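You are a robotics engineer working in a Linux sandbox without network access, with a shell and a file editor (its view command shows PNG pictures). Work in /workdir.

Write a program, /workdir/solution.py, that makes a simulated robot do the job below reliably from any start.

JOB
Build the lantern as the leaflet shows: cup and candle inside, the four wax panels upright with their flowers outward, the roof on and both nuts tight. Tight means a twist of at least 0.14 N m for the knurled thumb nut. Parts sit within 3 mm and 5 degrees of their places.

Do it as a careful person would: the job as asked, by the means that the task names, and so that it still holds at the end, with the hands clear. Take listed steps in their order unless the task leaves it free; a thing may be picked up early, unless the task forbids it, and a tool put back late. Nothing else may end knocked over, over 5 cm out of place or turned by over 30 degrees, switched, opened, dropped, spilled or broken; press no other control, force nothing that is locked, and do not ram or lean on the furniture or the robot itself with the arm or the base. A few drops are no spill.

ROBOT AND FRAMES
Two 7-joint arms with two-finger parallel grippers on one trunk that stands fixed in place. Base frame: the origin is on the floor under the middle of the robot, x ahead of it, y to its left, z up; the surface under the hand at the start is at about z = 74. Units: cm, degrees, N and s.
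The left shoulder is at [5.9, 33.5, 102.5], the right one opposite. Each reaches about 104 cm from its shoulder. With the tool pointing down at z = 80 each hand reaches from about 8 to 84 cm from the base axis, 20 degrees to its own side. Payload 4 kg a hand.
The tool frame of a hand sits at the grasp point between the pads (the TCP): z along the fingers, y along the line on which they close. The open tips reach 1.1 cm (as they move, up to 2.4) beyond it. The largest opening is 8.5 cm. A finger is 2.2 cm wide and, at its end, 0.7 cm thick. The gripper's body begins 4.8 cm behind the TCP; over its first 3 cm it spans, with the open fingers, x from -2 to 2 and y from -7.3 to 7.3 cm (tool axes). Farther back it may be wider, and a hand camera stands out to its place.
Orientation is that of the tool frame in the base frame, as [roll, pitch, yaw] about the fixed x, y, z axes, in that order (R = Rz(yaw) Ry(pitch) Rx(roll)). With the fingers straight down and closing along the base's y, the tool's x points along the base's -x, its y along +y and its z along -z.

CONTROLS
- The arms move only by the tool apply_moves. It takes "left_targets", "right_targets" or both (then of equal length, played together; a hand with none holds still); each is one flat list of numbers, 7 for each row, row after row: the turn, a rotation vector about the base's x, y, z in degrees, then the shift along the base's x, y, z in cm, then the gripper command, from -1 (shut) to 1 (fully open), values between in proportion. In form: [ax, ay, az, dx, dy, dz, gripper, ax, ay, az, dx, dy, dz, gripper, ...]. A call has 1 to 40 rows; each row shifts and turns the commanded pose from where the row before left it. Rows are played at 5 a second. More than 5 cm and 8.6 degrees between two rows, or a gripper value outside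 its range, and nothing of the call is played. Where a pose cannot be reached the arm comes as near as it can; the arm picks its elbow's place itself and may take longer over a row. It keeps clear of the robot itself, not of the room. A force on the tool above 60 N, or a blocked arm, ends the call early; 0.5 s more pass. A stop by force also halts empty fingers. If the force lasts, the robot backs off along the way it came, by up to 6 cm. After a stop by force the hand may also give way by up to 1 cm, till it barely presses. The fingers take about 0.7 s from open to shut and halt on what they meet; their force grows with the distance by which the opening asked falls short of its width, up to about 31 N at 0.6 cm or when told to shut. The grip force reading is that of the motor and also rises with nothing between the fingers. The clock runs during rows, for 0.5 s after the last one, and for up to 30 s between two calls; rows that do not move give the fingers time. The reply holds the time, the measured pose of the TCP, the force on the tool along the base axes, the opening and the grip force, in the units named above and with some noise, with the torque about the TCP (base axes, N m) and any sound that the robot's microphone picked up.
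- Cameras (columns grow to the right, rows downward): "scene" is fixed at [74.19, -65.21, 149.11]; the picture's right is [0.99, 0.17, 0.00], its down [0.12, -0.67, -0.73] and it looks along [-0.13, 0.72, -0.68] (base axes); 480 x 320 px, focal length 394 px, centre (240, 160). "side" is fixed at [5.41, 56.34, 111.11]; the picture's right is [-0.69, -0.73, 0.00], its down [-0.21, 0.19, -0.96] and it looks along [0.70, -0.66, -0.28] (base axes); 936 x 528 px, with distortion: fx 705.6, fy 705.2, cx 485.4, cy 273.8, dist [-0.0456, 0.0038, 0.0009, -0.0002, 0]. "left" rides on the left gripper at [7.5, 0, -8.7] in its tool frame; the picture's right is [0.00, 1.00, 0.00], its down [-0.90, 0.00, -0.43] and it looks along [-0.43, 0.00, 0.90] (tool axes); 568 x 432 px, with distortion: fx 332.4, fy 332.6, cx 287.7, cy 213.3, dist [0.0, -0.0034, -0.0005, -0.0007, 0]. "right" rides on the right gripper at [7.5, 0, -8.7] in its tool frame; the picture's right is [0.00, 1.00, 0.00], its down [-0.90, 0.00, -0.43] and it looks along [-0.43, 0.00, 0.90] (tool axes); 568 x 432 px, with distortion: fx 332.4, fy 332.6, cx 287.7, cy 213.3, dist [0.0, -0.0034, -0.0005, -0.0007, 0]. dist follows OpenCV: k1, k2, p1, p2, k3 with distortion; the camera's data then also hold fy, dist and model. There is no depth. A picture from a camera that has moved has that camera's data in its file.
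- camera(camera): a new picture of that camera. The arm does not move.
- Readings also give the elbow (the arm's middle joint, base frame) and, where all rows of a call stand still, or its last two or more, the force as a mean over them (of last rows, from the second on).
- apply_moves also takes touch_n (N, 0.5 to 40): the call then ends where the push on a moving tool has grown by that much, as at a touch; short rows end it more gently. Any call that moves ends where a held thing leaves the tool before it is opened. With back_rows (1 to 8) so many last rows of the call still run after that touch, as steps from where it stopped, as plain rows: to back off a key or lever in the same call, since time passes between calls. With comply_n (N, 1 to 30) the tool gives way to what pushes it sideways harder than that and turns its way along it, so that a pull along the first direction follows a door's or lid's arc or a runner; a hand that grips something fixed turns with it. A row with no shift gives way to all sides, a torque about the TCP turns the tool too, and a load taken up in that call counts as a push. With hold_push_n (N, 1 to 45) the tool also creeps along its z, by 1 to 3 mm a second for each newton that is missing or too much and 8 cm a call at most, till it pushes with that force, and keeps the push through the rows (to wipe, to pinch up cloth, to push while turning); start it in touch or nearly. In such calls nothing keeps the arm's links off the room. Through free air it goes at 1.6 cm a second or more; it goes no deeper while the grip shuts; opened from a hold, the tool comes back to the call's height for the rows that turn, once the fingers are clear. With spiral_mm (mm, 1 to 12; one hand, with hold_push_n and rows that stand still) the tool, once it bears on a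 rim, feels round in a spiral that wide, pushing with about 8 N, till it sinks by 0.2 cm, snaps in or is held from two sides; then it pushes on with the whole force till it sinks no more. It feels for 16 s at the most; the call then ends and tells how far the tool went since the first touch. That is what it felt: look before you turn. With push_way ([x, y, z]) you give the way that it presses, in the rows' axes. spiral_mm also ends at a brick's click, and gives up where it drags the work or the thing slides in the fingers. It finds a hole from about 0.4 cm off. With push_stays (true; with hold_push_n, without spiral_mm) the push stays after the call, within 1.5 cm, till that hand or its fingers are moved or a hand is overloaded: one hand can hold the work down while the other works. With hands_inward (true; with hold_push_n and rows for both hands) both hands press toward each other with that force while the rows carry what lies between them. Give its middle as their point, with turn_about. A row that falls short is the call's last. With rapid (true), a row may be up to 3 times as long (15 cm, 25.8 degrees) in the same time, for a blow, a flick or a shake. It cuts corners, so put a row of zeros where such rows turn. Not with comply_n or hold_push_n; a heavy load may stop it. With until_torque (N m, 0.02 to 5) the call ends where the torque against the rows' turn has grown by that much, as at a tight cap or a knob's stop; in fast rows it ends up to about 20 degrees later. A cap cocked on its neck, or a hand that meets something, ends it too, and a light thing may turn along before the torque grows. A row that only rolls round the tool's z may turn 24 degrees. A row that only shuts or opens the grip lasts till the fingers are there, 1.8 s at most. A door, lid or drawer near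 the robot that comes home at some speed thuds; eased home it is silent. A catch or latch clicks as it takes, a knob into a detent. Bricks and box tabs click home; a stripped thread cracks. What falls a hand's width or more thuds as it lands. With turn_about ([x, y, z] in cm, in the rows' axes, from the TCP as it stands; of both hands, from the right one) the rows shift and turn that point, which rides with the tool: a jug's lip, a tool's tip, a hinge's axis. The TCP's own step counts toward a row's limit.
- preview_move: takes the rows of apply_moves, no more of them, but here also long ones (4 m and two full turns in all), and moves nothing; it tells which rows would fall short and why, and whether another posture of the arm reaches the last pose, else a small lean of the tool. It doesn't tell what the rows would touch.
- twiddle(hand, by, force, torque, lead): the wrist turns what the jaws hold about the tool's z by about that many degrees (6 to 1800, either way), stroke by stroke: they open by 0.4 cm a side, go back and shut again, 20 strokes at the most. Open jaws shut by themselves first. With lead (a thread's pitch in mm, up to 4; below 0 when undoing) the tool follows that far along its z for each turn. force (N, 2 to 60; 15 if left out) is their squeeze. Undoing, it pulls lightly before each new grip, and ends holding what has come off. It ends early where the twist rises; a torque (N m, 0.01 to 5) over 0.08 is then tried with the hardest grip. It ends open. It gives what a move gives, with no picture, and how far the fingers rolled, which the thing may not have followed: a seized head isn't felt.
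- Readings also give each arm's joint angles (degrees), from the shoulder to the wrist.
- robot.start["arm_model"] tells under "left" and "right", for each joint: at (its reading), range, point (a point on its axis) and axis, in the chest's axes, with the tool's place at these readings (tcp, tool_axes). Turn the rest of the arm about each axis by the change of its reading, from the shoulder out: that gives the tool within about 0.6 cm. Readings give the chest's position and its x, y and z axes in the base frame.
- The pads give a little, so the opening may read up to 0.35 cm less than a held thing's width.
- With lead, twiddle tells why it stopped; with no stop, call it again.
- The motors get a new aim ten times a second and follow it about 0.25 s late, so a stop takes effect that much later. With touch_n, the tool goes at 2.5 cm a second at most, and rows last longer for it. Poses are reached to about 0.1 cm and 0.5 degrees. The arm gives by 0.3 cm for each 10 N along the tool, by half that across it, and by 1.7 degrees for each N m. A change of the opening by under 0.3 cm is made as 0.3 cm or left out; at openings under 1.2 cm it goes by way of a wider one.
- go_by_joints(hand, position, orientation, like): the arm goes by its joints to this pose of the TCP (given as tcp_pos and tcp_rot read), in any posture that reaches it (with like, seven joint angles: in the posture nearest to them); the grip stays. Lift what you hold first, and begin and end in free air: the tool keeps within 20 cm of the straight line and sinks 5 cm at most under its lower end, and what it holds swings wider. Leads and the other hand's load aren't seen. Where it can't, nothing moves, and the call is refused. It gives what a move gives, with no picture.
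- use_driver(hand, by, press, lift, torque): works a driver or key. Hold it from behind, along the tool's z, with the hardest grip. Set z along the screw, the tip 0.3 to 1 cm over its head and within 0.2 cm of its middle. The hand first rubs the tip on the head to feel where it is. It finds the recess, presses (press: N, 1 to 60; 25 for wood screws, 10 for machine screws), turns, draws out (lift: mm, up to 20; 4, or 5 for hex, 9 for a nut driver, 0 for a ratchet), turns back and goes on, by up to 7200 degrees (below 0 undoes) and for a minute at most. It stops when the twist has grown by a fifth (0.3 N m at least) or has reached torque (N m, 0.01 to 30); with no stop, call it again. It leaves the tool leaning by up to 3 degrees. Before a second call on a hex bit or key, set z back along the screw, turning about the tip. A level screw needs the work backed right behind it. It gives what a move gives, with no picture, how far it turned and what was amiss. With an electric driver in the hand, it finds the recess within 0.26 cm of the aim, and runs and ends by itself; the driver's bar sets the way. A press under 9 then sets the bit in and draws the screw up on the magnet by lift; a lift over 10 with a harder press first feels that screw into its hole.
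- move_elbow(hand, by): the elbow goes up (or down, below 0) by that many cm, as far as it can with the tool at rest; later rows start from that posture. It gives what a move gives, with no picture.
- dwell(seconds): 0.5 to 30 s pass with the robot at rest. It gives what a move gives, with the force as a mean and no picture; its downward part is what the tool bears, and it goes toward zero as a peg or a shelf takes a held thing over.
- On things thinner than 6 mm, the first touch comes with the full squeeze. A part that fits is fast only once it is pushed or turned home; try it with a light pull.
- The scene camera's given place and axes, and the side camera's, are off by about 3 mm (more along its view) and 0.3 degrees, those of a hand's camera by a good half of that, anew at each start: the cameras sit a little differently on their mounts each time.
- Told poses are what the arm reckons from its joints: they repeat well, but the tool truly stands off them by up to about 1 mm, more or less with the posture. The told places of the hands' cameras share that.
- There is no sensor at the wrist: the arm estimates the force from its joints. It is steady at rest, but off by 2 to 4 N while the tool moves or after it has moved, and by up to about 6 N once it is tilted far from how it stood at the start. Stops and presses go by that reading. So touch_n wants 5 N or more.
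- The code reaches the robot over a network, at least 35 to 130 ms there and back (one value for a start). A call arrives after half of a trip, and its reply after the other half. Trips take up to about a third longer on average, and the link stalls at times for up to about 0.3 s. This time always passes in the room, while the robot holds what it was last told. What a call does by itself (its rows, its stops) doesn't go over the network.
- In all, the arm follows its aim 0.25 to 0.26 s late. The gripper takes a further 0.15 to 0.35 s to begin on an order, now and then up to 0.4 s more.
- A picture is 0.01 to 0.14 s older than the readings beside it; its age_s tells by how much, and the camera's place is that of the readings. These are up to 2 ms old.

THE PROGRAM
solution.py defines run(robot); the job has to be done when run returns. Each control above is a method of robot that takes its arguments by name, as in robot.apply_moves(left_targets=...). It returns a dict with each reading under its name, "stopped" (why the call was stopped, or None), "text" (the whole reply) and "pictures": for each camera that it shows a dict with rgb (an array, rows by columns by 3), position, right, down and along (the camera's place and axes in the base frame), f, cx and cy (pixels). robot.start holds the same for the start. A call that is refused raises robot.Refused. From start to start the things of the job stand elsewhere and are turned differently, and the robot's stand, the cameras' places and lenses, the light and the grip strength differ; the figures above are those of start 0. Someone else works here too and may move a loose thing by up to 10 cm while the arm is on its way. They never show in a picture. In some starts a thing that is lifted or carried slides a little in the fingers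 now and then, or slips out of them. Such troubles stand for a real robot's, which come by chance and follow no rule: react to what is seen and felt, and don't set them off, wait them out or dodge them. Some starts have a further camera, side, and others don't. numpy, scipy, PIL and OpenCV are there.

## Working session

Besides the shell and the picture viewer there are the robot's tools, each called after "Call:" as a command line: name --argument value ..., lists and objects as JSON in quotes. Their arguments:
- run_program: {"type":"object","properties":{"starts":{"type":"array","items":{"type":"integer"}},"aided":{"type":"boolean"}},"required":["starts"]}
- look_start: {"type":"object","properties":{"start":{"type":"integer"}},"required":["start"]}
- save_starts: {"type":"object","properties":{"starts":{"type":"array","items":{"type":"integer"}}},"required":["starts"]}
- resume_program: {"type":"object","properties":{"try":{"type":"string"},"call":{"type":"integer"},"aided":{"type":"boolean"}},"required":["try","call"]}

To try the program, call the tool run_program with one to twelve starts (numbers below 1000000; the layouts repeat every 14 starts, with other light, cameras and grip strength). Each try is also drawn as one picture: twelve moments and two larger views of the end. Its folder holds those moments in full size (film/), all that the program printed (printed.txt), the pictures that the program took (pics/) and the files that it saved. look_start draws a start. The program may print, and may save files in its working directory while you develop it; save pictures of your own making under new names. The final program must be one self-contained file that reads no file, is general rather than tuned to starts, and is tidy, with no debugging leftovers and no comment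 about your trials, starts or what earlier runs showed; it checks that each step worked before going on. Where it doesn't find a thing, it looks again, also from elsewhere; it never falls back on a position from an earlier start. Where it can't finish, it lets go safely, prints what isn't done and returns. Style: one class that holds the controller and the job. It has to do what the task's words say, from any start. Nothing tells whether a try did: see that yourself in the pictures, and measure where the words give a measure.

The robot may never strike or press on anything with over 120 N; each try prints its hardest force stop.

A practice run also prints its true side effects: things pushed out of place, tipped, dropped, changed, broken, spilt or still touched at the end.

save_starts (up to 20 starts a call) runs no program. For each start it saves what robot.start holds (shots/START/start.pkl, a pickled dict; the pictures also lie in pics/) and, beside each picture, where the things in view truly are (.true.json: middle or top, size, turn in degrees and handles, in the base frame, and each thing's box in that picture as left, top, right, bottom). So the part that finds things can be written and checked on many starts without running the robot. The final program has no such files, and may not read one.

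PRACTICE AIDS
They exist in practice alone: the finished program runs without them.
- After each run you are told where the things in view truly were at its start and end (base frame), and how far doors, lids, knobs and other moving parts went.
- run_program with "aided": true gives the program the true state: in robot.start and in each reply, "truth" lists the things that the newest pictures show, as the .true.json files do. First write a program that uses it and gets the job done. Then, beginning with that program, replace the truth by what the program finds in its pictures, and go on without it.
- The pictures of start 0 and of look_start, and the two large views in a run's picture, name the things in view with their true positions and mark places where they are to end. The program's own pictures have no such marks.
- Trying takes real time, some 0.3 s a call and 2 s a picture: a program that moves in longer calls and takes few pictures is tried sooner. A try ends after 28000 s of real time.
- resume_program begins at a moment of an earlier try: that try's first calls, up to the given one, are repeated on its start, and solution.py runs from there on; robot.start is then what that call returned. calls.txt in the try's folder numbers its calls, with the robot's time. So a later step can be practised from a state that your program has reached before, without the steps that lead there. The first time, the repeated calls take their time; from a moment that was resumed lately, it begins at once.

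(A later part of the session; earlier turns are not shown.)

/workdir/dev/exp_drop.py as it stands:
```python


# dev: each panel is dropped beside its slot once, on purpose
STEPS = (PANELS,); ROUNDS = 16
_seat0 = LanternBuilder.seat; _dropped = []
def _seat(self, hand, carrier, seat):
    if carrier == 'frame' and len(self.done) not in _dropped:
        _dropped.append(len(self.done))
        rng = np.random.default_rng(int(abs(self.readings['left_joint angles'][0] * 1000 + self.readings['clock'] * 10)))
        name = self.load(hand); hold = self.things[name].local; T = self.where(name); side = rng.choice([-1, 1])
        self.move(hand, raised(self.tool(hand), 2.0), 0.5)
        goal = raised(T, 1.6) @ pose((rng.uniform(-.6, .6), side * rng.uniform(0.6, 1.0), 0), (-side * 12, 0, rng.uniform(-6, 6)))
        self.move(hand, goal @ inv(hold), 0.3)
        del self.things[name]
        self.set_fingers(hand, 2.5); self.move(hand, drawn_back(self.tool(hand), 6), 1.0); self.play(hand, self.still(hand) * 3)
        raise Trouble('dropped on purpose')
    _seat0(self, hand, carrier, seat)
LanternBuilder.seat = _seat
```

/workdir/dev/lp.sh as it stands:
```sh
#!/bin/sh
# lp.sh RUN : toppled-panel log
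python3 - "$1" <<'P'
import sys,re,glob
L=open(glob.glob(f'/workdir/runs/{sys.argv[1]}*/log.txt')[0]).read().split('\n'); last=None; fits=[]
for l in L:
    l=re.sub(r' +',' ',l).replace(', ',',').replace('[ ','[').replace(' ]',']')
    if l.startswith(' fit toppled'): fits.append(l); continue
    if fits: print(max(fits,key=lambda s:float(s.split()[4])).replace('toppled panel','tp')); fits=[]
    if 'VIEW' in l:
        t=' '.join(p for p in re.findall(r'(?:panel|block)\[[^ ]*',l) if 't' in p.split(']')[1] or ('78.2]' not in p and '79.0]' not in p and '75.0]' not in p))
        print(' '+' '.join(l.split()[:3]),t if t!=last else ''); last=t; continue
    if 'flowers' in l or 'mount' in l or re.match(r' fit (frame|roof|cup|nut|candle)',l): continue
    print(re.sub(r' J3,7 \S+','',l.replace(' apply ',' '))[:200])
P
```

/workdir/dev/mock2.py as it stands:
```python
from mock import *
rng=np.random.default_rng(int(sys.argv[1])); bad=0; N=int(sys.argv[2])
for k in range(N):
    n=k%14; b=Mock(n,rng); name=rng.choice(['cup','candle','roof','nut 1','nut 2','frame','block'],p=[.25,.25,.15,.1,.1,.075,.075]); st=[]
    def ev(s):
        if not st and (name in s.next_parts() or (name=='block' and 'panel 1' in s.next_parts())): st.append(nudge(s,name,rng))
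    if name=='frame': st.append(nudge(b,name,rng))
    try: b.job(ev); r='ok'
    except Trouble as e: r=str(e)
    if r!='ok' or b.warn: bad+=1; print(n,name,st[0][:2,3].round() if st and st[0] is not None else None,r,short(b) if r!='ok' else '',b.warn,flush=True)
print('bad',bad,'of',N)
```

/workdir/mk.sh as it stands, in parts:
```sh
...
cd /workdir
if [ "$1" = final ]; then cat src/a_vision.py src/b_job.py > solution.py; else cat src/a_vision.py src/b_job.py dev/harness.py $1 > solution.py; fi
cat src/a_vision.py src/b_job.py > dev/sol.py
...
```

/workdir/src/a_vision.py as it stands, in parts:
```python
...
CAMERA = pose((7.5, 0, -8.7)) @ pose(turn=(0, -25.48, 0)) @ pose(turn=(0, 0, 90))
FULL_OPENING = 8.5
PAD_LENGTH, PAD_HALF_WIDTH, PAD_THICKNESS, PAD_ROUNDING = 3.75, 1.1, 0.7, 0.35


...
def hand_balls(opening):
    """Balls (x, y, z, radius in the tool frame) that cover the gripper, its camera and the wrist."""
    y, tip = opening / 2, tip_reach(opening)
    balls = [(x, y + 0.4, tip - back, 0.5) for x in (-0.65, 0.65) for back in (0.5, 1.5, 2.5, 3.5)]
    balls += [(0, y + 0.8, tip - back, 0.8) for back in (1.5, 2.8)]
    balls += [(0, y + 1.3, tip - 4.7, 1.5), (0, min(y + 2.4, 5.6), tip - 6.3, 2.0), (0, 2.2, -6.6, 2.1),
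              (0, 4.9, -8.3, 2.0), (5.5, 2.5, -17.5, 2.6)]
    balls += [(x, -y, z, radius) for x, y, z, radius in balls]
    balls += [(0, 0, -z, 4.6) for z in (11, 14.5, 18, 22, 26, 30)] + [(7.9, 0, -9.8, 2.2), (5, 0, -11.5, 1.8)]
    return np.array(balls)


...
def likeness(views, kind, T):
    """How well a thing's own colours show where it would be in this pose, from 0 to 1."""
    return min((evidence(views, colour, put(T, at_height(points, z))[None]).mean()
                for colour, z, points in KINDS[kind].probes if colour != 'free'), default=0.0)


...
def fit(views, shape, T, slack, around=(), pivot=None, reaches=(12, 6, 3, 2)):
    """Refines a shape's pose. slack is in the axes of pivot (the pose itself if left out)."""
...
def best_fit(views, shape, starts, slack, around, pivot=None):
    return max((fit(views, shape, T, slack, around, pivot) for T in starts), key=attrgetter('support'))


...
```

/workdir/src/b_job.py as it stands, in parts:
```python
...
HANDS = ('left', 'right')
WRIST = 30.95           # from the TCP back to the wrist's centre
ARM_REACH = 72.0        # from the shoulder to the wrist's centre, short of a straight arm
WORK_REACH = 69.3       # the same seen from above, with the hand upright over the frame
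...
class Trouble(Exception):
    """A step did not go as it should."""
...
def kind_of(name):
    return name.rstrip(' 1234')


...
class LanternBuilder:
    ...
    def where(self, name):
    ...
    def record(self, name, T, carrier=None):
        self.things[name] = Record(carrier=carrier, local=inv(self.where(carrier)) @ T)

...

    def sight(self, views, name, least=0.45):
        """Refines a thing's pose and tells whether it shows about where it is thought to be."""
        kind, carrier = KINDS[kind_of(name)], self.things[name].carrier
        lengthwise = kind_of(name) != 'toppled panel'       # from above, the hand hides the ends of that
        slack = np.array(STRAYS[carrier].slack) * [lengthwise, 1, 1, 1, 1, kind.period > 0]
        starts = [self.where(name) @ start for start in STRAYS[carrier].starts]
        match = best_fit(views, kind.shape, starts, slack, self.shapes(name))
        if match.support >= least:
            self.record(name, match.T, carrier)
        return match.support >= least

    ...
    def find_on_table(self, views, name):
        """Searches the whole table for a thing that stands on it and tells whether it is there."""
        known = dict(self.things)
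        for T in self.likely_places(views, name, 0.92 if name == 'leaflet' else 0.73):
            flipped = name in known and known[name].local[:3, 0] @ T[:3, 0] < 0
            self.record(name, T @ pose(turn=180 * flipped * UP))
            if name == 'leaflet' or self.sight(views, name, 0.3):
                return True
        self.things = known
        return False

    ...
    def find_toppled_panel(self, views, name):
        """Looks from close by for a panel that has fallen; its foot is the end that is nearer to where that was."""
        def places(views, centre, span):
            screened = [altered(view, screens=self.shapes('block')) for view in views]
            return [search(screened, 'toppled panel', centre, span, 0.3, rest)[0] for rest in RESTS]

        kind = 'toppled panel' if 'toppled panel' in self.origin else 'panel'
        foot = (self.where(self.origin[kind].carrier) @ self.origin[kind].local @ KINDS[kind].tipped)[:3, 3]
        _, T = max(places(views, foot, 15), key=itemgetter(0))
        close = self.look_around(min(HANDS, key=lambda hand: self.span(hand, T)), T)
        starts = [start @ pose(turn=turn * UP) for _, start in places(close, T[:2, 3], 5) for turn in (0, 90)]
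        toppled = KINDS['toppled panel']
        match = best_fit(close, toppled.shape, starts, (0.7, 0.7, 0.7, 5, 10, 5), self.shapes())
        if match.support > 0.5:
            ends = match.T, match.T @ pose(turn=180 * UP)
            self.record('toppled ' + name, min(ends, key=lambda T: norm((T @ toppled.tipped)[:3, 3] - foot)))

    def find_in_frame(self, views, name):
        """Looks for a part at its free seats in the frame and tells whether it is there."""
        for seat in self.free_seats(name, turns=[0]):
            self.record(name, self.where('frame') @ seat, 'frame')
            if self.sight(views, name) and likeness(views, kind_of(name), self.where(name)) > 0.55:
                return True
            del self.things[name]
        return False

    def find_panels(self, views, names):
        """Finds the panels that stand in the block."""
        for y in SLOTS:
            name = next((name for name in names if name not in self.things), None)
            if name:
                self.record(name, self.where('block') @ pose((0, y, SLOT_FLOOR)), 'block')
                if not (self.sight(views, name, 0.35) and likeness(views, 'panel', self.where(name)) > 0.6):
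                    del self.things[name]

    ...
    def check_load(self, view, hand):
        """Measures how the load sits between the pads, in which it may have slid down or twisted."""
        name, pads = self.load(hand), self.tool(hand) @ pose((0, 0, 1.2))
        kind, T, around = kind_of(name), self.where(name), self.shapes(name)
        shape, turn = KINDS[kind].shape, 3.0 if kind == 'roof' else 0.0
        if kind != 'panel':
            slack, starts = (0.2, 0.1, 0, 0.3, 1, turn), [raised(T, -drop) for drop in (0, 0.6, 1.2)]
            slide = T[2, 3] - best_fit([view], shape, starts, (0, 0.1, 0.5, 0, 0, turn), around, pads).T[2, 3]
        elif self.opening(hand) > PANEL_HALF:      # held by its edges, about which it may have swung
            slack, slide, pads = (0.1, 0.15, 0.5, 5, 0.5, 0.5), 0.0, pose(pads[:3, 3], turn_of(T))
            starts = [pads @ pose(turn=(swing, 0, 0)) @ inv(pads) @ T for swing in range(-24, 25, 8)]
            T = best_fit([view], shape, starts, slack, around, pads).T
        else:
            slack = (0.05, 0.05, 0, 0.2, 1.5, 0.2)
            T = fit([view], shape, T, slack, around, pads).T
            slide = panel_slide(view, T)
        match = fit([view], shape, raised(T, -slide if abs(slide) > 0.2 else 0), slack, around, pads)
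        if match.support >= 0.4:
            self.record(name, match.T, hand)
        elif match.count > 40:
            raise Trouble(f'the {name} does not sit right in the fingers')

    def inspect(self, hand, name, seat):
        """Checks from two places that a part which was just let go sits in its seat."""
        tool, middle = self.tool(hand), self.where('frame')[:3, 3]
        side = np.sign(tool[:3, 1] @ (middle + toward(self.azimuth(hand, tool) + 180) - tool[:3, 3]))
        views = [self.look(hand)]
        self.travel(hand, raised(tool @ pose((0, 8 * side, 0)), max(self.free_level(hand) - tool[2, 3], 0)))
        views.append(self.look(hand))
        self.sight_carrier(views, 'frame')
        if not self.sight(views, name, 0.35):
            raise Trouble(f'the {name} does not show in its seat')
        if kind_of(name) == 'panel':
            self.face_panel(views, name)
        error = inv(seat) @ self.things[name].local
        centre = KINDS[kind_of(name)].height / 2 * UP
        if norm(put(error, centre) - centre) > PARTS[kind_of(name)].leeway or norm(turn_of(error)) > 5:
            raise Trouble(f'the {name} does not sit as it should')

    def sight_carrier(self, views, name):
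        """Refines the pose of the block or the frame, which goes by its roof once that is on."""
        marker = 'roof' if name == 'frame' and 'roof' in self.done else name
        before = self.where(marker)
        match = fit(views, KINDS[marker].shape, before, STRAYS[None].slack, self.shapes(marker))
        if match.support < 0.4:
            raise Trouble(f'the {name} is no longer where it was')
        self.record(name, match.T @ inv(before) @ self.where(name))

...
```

```bash
cd /workdir && python - <<'P'
import re,glob,numpy as np,collections
T=collections.defaultdict(list);F=collections.defaultdict(list)
for d in sum((glob.glob(f'runs/{r}*') for r in ('019','020','021','025','026','028','031')),[]):
    L=open(d+'/log.txt').read().split('\n'); truth=[]; on=None
    for i,l in enumerate(L):
        if l.startswith('  > '): on=l.split()[1]
        if l.startswith('  > survey'): truth=[]
        if 'VIEW' in l:
            if on!='survey': truth=[]
            truth+=[(k,eval(c)) for k,c in re.findall(r'(\w+)(\[[^\]]*\])y',l)]
        m=re.match(r' +fit (\w+) sup (\S+) n (\d+).*<\[([^\]]*)\]',l)
        if m and on in('survey','pick','seat','inspect'):
            k=m.group(1); p=[float(x) for x in m.group(4).split()]
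            if k=='panel' or (p[2]>74.3): continue
            real=any(q==k and np.hypot(c[0]-p[0],c[1]-p[1])<.5 for q,c in truth)
            (T if real else F)[on,k].append(float(m.group(2)))
for k in sorted(T): print(k,len(T[k]),sorted(T[k])[:7],'| false',len(F[k]),sorted(F[k])[::-1][:6])
P
```

```text
('inspect', 'frame') 324 [0.51, 0.53, 0.54, 0.54, 0.55, 0.57, 0.58] | false 0 []
('pick', 'candle') 160 [0.63, 0.64, 0.66, 0.66, 0.67, 0.69, 0.7] | false 3 [0.0, 0.0, 0.0]
('pick', 'cup') 172 [0.51, 0.51, 0.6, 0.63, 0.64, 0.65, 0.66] | false 4 [0.0, 0.0, 0.0, 0.0]
('pick', 'frame') 118 [0.64, 0.65, 0.66, 0.71, 0.72, 0.72, 0.72] | false 0 []
('pick', 'nut') 325 [0.44, 0.78, 0.78, 0.79, 0.79, 0.79, 0.79] | false 6 [0.0, 0.0, 0.0, 0.0, 0.0, 0.0]
('pick', 'roof') 200 [0.68, 0.69, 0.69, 0.69, 0.69, 0.7, 0.7] | false 2 [0.03, 0.02]
('seat', 'block') 90 [0.33, 0.37, 0.38, 0.45, 0.47, 0.47, 0.48] | false 0 []
('seat', 'frame') 362 [0.37, 0.42, 0.45, 0.46, 0.47, 0.55, 0.62] | false 0 []
('survey', 'block') 265 [0.38, 0.39, 0.39, 0.4, 0.4, 0.41, 0.41] | false 0 []
('survey', 'candle') 239 [0.6, 0.62, 0.64, 0.68, 0.68, 0.68, 0.68] | false 0 []
('survey', 'cup') 239 [0.47, 0.47, 0.5, 0.5, 0.5, 0.51, 0.51] | false 0 []
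('survey', 'frame') 273 [0.46, 0.55, 0.56, 0.56, 0.57, 0.58, 0.59] | false 0 []
('survey', 'nut') 509 [0.6, 0.6, 0.6, 0.62, 0.64, 0.64, 0.65] | false 0 []
('survey', 'roof') 261 [0.59, 0.66, 0.68, 0.68, 0.68, 0.69, 0.7] | false 0 []
```

```bash
cd /workdir && python - <<'P'
s=open('src/b_job.py').read()
def rep(a,b):
    global s
    assert s.count(a)==1,(a,s.count(a))
    s=s.replace(a,b)
rep("def sight(self, views, name, least=0.45):","def sight(self, views, name, least=0.35):")
rep("if name == 'leaflet' or self.sight(views, name, 0.3):","if name == 'leaflet' or self.sight(views, name, 0.25):")
rep("if self.sight(views, name) and likeness(views, kind_of(name), self.where(name)) > 0.55:","if self.sight(views, name, 0.45) and likeness(views, kind_of(name), self.where(name)) > 0.55:")
rep("if not self.sight(views, name, 0.35):\n            raise Trouble(f'the {name} does not show","if not self.sight(views, name):\n            raise Trouble(f'the {name} does not show")
rep('''        """Finds the panels that stand in the block."""
''','''        """Finds the panels that stand in the block, more strictly once one of them may have toppled."""
        least = 0.5 if 'panel' in self.origin else 0.25
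''')
rep("if not (self.sight(views, name, 0.35) and likeness","if not (self.sight(views, name, least) and likeness")
rep("        if match.support >= 0.4:\n            self.record(name, match.T, hand)","        if match.support >= 0.35:\n            self.record(name, match.T, hand)")
rep("        if match.support < 0.4:\n            raise Trouble(f'the {name} is no longer where it was')\n        self.record(name, match.T @ inv(before)","        if match.support < 0.3:\n            raise Trouble(f'the {name} is no longer where it was')\n        self.record(name, match.T @ inv(before)")
rep("        if match.support > 0.5:\n            ends =","        if match.support > 0.5 and match.count > 60:\n            ends =")
rep("WRIST = 30.95           # from the TCP back to the wrist's centre\n","")
open('src/b_job.py','w').write(s)
s=open('src/a_vision.py').read()
rep("FULL_OPENING = 8.5\n","FULL_OPENING = 8.5\nWRIST = 30.95       # from the TCP back to the wrist's centre\n")
rep("    balls += [(0, 0, -z, 4.6) for z in (11, 14.5, 18, 22, 26, 30)] + [(7.9, 0, -9.8, 2.2), (5, 0, -11.5, 1.8)]\n    return np.array(balls)","    balls += [(0, 0, -z, 4.6) for z in (11, 14.5, 18, 22)] + [(7.9, 0, -9.8, 2.2), (5, 0, -11.5, 1.8)]\n    return np.array(balls + [(0, 0, -WRIST, 9.0)])")
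rep("    return max((fit(views, shape, T, slack, around, pivot) for T in starts), key=attrgetter('support'))","    matches = [fit(views, shape, T, slack, around, pivot) for T in starts]\n    return max(matches, key=lambda match: match.support * min(match.count, 30))")
open('src/a_vision.py','w').write(s)
P
./mk.sh dev/exp_drop.py; cd dev; (timeout 500 python mock.py > /tmp/m0.txt 2>&1; timeout 400 python mock2.py 5 42 > /tmp/m1.txt 2>&1 ) & timeout 560 python mock4.py 0 80 > /tmp/m2.txt 2>&1; wait; cut -c1-220 /tmp/m1.txt /tmp/m2.txt; cut -c1-8 /tmp/m0.txt | tr '\n' ';'; grep -o "{.*}" /tmp/m0.txt | sort | uniq -c
```

```text
1714 solution.py
bad 0 of 42
15 ok lea[83  7] blo[49  4] fra[72 -1] roo[ 64 -22] cup[54 -5] can[58 23] nut[38  5] nut[80 -8]  {'load-leaflet@panel 2/seat.seat.feel': 0.3}
bad 1 of 80
0 ok 2.0;1 ok 2.0;2 ok 1.8;3 ok 2.0;4 ok 2.1;5 ok 1.0;6 ok 0.8;7 ok 1.6;8 ok 1.6;9 ok 2.2;10 ok 1.;11 ok 1.;12 ok 1.;13 ok 1.;     14 {}
```

Call:
run_program --starts '[6,8,11,12]' --aided true

```text
start 6: the program ran to its end; ended at 422 s after 153 calls; force stops 0; side effects: none; picture: runs/032_start6/film.png
truly, at the start (base frame, cm): lantern frame middle [59.8, 3.0, 79.0], turned -142.0 degrees; candle cup middle [70.6, -33.9, 75.1], turned 144.0 degrees; votive candle middle [55.1, -9.6, 76.7], turned 21.0 degrees; flower wax panel middle [46.4, 7.8, 78.2], turned -37.0 degrees; flower wax panel middle [49.3, 11.7, 78.2], turned -37.0 degrees; flower wax panel middle [52.2, 15.5, 78.2], turned -37.0 degrees; flower wax panel middle [55.0, 19.4, 78.2], turned -37.0 degrees; lantern roof middle [74.1, -11.3, 76.3], turned -90.0 degrees; knurled thumb nut middle [52.6, -15.1, 74.8], turned -120.0 degrees; knurled thumb nut middle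 [66.5, -23.7, 74.8], turned -75.0 degrees; slotted panel block middle [50.7, 13.6, 75.0], turned -37.0 degrees; lantern leaflet middle [78.9, 19.3, 87.3], turned -45.0 degrees
truly, at the end (base frame, cm): lantern frame middle [59.8, 3.0, 79.0], turned -142.0 degrees; candle cup middle [70.6, -33.9, 75.1], turned 144.0 degrees; votive candle middle [55.1, -9.6, 76.7], turned 21.0 degrees; flower wax panel middle [48.5, 10.0, 79.0], turned -37.0 degrees; flower wax panel middle [49.5, 11.9, 78.2], turned -37.0 degrees; flower wax panel middle [52.2, 15.5, 78.2], turned -37.0 degrees; flower wax panel middle [55.0, 19.4, 78.2], turned -37.0 degrees; lantern roof middle [74.1, -11.3, 76.3], turned -90.0 degrees; knurled thumb nut middle [52.6, -15.1, 74.8], turned -120.0 degrees; knurled thumb nut middle [66.5, -23.7, 74.8], turned -75.0 degrees; slotted panel block middle [50.7, 13.6, 75.0], turned -37.0 degrees; lantern leaflet middle [78.9, 19.3, 87.3], turned -45.0 degrees
Setback: dropped on purpose.
Setback: there is no way to put the frame where it is needed.
Setback: there is no way to put the frame where it is needed.
Setback: there is no way to put the frame where it is needed.
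Not done: panel 1, panel 2, panel 3, panel 4.

start 8: the program ran to its end; ended at 1323 s after 734 calls; force stops 0; side effects: none; picture: runs/032_start8/film.png
truly, at the start (base frame, cm): lantern frame middle [66.2, 1.8, 79.0], turned 83.0 degrees; candle cup middle [41.9, 6.2, 75.1], turned 57.0 degrees; votive candle middle [72.1, -22.9, 76.7], turned -30.0 degrees; flower wax panel middle [45.3, 15.9, 78.2], turned -43.0 degrees; flower wax panel middle [48.5, 19.4, 78.2], turned -43.0 degrees; flower wax panel middle [51.8, 22.9, 78.2], turned -43.0 degrees; flower wax panel middle [55.1, 26.4, 78.2], turned -43.0 degrees; lantern roof middle [84.1, -4.1, 76.3], turned -153.0 degrees; knurled thumb nut middle [71.8, 13.6, 74.8], turned -114.0 degrees; knurled thumb nut middle [60.6, 12.0, 74.8], turned 73.0 degrees; slotted panel block middle [50.2, 21.2, 75.0], turned -43.0 degrees; lantern leaflet middle [88.8, 24.3, 87.3], turned -48.0 degrees
truly, at the end (base frame, cm): lantern frame middle [57.6, 0.9, 79.0], turned 82.0 degrees; candle cup middle [41.9, 6.2, 75.1], turned 57.0 degrees; votive candle middle [72.1, -22.9, 76.7], turned -30.0 degrees; flower wax panel middle [58.3, 5.3, 79.0], turned 172.0 degrees; flower wax panel middle [62.0, 0.3, 79.0], turned 82.0 degrees; flower wax panel middle [53.3, 1.5, 79.0], turned -98.0 degrees; flower wax panel middle [57.1, -3.5, 79.0], turned -8.0 degrees; lantern roof middle [84.1, -4.1, 76.3], turned -153.0 degrees; knurled thumb nut middle [71.8, 13.6, 74.8], turned -114.0 degrees; knurled thumb nut middle [60.6, 12.0, 74.8], turned 73.0 degrees; slotted panel block middle [50.1, 20.2, 75.0], turned -49.0 degrees
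Setback: dropped on purpose.
Setback: dropped on purpose.
Setback: the panel 4 does not go into its seat.
Setback: the panel 4 does not go into its seat.
Setback: something is in the way of the panel 4.
Setback: the panel 4 does not go into its seat.
Setback: something is in the way of the panel 4.
Setback: dropped on purpose.
Setback: the panel 3 slipped out of the fingers.
Setback: the panel 3 slipped out of the fingers.
Setback: dropped on purpose.
The lantern is built.

start 11: the program ran to its end; ended at 305 s after 113 calls; force stops 0; side effects: none; picture: runs/032_start11/film.png
truly, at the start (base frame, cm): lantern frame middle [67.7, 5.3, 79.0], turned -129.0 degrees; candle cup middle [80.1, -8.3, 75.1], turned 64.0 degrees; votive candle middle [57.6, -13.8, 76.7], turned 85.0 degrees; flower wax panel middle [40.2, -1.7, 78.2], turned -36.0 degrees; flower wax panel middle [43.0, 2.2, 78.2], turned -36.0 degrees; flower wax panel middle [45.9, 6.0, 78.2], turned -36.0 degrees; flower wax panel middle [48.7, 9.9, 78.2], turned -36.0 degrees; lantern roof middle [72.3, -28.7, 76.3], turned -138.0 degrees; knurled thumb nut middle [56.6, -6.3, 74.8], turned 98.0 degrees; knurled thumb nut middle [69.2, -8.1, 74.8], turned -153.0 degrees; slotted panel block middle [44.5, 4.1, 75.0], turned -36.0 degrees; lantern leaflet middle [77.1, 25.7, 87.3], turned -51.0 degrees
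truly, at the end (base frame, cm): lantern frame middle [60.7, 4.1, 79.0], turned -114.0 degrees; candle cup middle [80.1, -8.3, 75.1], turned 64.0 degrees; votive candle middle [57.6, -13.8, 76.7], turned 85.0 degrees; flower wax panel middle [40.2, -1.7, 78.2], turned -36.0 degrees; flower wax panel middle [43.0, 2.2, 78.2], turned -36.0 degrees; flower wax panel middle [45.9, 6.0, 78.2], turned -36.0 degrees; flower wax panel middle [51.2, 15.3, 74.2], turned -37.0 degrees; lantern roof middle [72.3, -28.7, 76.3], turned -138.0 degrees; knurled thumb nut middle [56.6, -6.3, 74.8], turned 98.0 degrees; knurled thumb nut middle [69.2, -8.1, 74.8], turned -153.0 degrees; lantern leaflet middle [77.1, 25.7, 87.3], turned -51.0 degrees; slotted panel block middle [44.5, 4.1, 75.0], turned -36.0 degrees
Setback: dropped on purpose.
Setback: there is no way to put the toppled panel 4 where it is needed.
Setback: there is no way to put the toppled panel 4 where it is needed.
Setback: there is no way to put the toppled panel 4 where it is needed.
Not done: panel 1, panel 2, panel 3, panel 4.

start 12: the program ran to its end; ended at 542 s after 189 calls; force stops 0; side effects: none; picture: runs/032_start12/film.png
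truly, at the start (base frame, cm): lantern frame middle [70.5, 1.1, 79.0], turned 30.0 degrees; candle cup middle [86.8, -17.9, 75.1], turned -159.0 degrees; votive candle middle [55.2, -7.3, 76.7], turned -57.0 degrees; flower wax panel middle [50.6, 13.1, 78.2], turned -36.0 degrees; flower wax panel middle [53.4, 17.0, 78.2], turned -36.0 degrees; flower wax panel middle [56.3, 20.8, 78.2], turned -36.0 degrees; flower wax panel middle [59.1, 24.7, 78.2], turned -36.0 degrees; lantern roof middle [90.3, -4.4, 76.3], turned -28.0 degrees; knurled thumb nut middle [56.6, -13.4, 74.8], turned 119.0 degrees; knurled thumb nut middle [71.9, -15.5, 74.8], turned 112.0 degrees; slotted panel block middle [54.8, 18.9, 75.0], turned -36.0 degrees; lantern leaflet middle [81.4, 30.2, 87.3], turned -51.0 degrees
truly, at the end (base frame, cm): lantern frame middle [60.9, 4.3, 79.0], turned 44.0 degrees; candle cup middle [86.8, -17.9, 75.1], turned -159.0 degrees; votive candle middle [55.2, -7.3, 76.7], turned -57.0 degrees; flower wax panel middle [52.8, 15.1, 79.0], turned -36.0 degrees; flower wax panel middle [53.6, 17.2, 78.2], turned -36.0 degrees; flower wax panel middle [56.3, 20.8, 78.2], turned -36.0 degrees; flower wax panel middle [59.1, 24.7, 78.2], turned -36.0 degrees; lantern roof middle [90.3, -4.4, 76.3], turned -28.0 degrees; knurled thumb nut middle [56.6, -13.4, 74.8], turned 119.0 degrees; knurled thumb nut middle [71.9, -15.5, 74.8], turned 112.0 degrees; slotted panel block middle [54.8, 18.9, 75.0], turned -36.0 degrees; lantern leaflet middle [81.4, 30.2, 87.3], turned -51.0 degrees
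Setback: dropped on purpose.
Setback: there is no way to put the frame where it is needed.
Setback: there is no way to put the frame where it is needed.
Setback: there is no way to put the frame where it is needed.
Not done: panel 1, panel 2, panel 3, panel 4.
```

```bash
cd /workdir && dev/lp.sh 032_start8 > /tmp/l.txt; n=$(grep -n "does not go" /tmp/l.txt | head -1 | cut -d: -f1); m=$(head -$n /tmp/l.txt | grep -n "> pick" | tail -1 | cut -d: -f1); sed -n "$m,${n}p" /tmp/l.txt | awk '/fit panel/{p=$0; next} p{print p; p=""} {print}' | grep -v " n1 " | cut -c1-170 | head -44; grep "VIEW" runs/032_start8/log.txt | grep -o "VIEW [0-9]*\|block[^y]*y[-0-9t]*" | paste -s | sed 's/VIEW/\n/g' | awk 'NF>1{k=$2$3$5; if(k!=l) print; l=k}' | head -20
```

```text
 > pick left toppled panel 4 <[50.69 21.48 79.51] y46.8 t5.9>
 #246 l n13 t496.8 p[50.43,21.22,82.89] r[180.0,-6.1,46.9] F[-0.8,-0.3,0.8] w8.5 g0.0 
 #247 VIEW 72 
 fit tp sup 0.89 n 87 d [0.01 -0.01 0.] r [0. 0. 0.] -> <[50.56 21.32 77.43] y46.8 t44.1>
 #248 l n2 t497.8 p[50.64,21.38,81.34] r[-179.6,-5.8,46.9] F[-0.2,-0.3,0.5] w8.5 g0.1 
 #249 VIEW 73 
 fit tp sup 0.89 n 101 d [0.01 -0.01 0.] r [0.01 0.01 0.02] -> <[50.57 21.31 77.43] y46.8 t44.1>
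 #250 l n3 t499.1 p[50.56,21.34,80.32] r[179.7,-5.7,46.9] F[0.1,-1.2,-0.3] w8.5 g0.0 
 > seat left block <[0. -2.4 0.6] y0.0 t0.0>
 #254 l n13 t505.7 p[52.77,23.89,89.62] r[179.9,40.0,46.4] F[-1.3,0.5,0.7] w7.84 g26.6 L<[51.84 22.9 84.68] y136.5 t0.2>
 #255 VIEW 74 panel[48.3,19.1,78.2]y-43t6 panel[51.9,23.0,89.2]y-44t1
 fit panel sup 0.43 n 226 d [-0.01 -0. -0.01] r [0.48 -0.88 0.63] -> <[51.77 22.86 85.57] y137.6 t5.0>
 fit block sup 0.84 n 158 d [0.11 0.05 -0.] r [-0. 0. 0.03] -> <[50.26 21.16 74.] y136.8 t0.0>
 #257 l n15 t510.5 p[52.96,23.96,81.05] r[-179.2,35.1,46.4] F[-1.8,-0.3,0.7] w7.84 g27.5 L<[52.16 23.22 76.89] y137.0 t0.1>
 #260 l n15 t513.8 p[52.63,23.68,80.11] r[-179.7,35.1,46.0] F[-1.0,0.2,1.1] w7.84 g26.5 TOUCH L<[51.85 22.92 75.95] y136.9 t0.5>
 #262 l n7 t516.6 p[52.67,23.69,88.89] r[-179.0,34.9,46.5] F[0.5,-1.1,0.3] w7.84 g26.3 L<[51.87 22.97 84.73] y137.0 t0.2>
 #263 VIEW 75 panel[48.3,19.1,78.2]y-43t6 panel[51.8,22.8,88.4]y-44t6
 fit panel sup 0.54 n 221 d [-0. -0. -0.] r [-0.05 -0.04 0.18] -> <[51.88 22.99 84.73] y137.6 t2.6>
 fit block sup 0.86 n 171 d [-0.02 -0. -0.] r [-0. 0. 0.16] -> <[50.24 21.16 74.] y137.0 t0.0>
 #265 l n15 t521.4 p[53.18,23.96,81.0] r[-178.6,37.5,45.7] F[-0.2,0.3,0.3] w7.84 g27.0 L<[52.23 23.15 76.89] y136.6 t0.1>
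 #269 l n15 t525.6 p[52.86,23.7,80.1] r[-179.2,37.6,45.7] F[0.8,0.3,1.2] w7.84 g26.7 TOUCH L<[51.93 22.86 75.99] y137.0 t0.4>
 #271 l n7 t528.3 p[52.86,23.67,88.74] r[-178.6,37.5,46.1] F[-0.8,-0.5,-1.0] w7.84 g27.0 L<[51.91 22.86 84.63] y137.0 t0.1>
 #272 VIEW 76 panel[48.3,19.1,78.2]y-43t6 panel[52.0,22.8,88.3]y-45t3
 fit panel sup 0.53 n 224 d [-0. -0.01 -0.] r [-0.08 0.2 -0.25] -> <[51.94 22.88 84.64] y136.3 t1.8>
 fit block sup 0.88 n 172 d [-0.01 -0. -0.] r [-0. 0. -0.18] -> <[50.22 21.16 74.] y136.8 t0.0>
 #274 l n15 t533.1 p[53.34,24.25,80.91] r[-179.3,39.3,46.1] F[-1.7,0.3,0.6] w7.84 g26.9 L<[52.37 23.33 76.85] y136.7 t0.1>
 #277 l n14 t536.3 p[52.9,23.91,80.04] r[-179.9,39.4,45.5] F[-0.9,0.6,0.9] w7.84 g26.1 TOUCH L<[51.94 22.97 75.98] y136.5 t0.5>
 #279 l n7 t539.0 p[52.78,23.79,88.67] r[-179.4,39.1,45.8] F[-1.3,-0.6,0.8] w7.84 g27.0 L<[51.82 22.88 84.61] y136.5 t0.1>
 #280 VIEW 77 panel[48.3,19.1,78.2]y-43t6 panel[51.9,22.9,88.3]y-45t2
 fit panel sup 0.55 n 223 d [-0. -0. -0.] r [-0. -0.01 0.01] -> <[51.82 22.89 84.61] y136.5 t0.4>
 fit block sup 0.81 n 167 d [0.04 0.01 -0.] r [-0. 0. -0.12] -> <[50.26 21.16 74.] y136.7 t0.0>
 #282 l n16 t543.9 p[53.29,24.08,81.04] r[-179.8,39.5,45.5] F[-0.2,-0.1,0.3] w7.84 g26.4 L<[52.33 23.14 76.99] y136.5 t0.5>
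 #285 l n15 t547.5 p[52.86,23.75,80.02] r[-179.0,39.4,46.0] F[-0.6,-0.1,0.6] w7.84 g26.9 TOUCH L<[51.87 22.85 75.96] y136.4 t0.1>
 #287 l n7 t550.1 p[52.9,23.78,88.83] r[-179.4,39.6,46.3] F[-0.6,-1.4,0.1] w7.84 g26.2 L<[51.93 22.84 84.78] y137.0 t0.2>
 #288 VIEW 78 panel[48.3,19.1,78.2]y-43t6 panel[52.0,22.9,88.4]y-44t1
 fit panel sup 0.51 n 220 d [0. 0. 0.] r [0.04 -0.14 0.25] -> <[51.9 22.83 84.77] y137.8 t1.9>
 fit block sup 0.87 n 166 d [-0.01 0. -0.] r [-0. 0. 0.24] -> <[50.25 21.16 74.] y136.9 t0.0>
 #290 l n15 t555.0 p[53.25,23.94,80.97] r[-178.7,37.7,45.7] F[0.0,-0.1,0.7] w7.84 g26.5 L<[52.3 23.13 76.87] y136.7 t0.1>
 #293 l n14 t558.4 p[52.94,23.7,80.11] r[-179.2,37.8,45.3] F[-0.8,0.7,0.6] w7.84 g26.7 TOUCH L<[52.01 22.87 76.01] y136.6 t0.5>
 #295 l n7 t561.1 p[52.88,23.68,88.78] r[-178.6,38.1,45.8] F[-0.9,-0.9,0.2] w7.84 g26.7 L<[51.91 22.85 84.69] y136.8 t0.3>
 #296 VIEW 79 panel[48.3,19.1,78.2]y-43t6 panel[52.0,22.8,88.3]y-45t3
 fit panel sup 0.56 n 225 d [-0. -0.01 -0.] r [-0.11 0.34 -0.43] -> <[51.95 22.88 84.71] y135.6 t2.3>
 fit block sup 0.82 n 173 d [-0.01 0.02 -0.] r [-0. 0. 0.02] -> <[50.24 21.19 74.] y136.9 t0.0>
 #298 l n16 t566.1 p[53.08,24.3,80.9] r[-179.2,40.4,46.6] F[-0.2,-0.1,0.3] w7.84 g26.7 L<[52.08 23.34 76.88] y136.8 t0.3>
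 0	block[50.2, 21.2, 75.0]y-43	
 42	block[50.1, 21.1, 75.0]y-43	
 74	block[50.2, 21.1, 75.0]y-43	
 94	block[50.3, 21.2, 75.0]y-44	
 111	block[50.3, 21.3, 75.0]y-44	
 129	block[50.3, 21.2, 75.0]y-43	
 171	block[50.0, 20.1, 75.0]y-49	
 183	block[50.1, 20.2, 75.0]y-49	
```

```bash
cd /workdir && ls && wc -l src/* && cat mk.sh
```

```text
__pycache__
dev
mk.sh
pics
runs
shots
solution.py
src
start0
tools_list.py
  631 src/a_vision.py
  967 src/b_job.py
 1598 total
#!/bin/sh
cd /workdir
if [ "$1" = final ]; then cat src/a_vision.py src/b_job.py > solution.py; else cat src/a_vision.py src/b_job.py dev/harness.py $1 > solution.py; fi
cat src/a_vision.py src/b_job.py > dev/sol.py
python -m py_compile solution.py && wc -l solution.py
```

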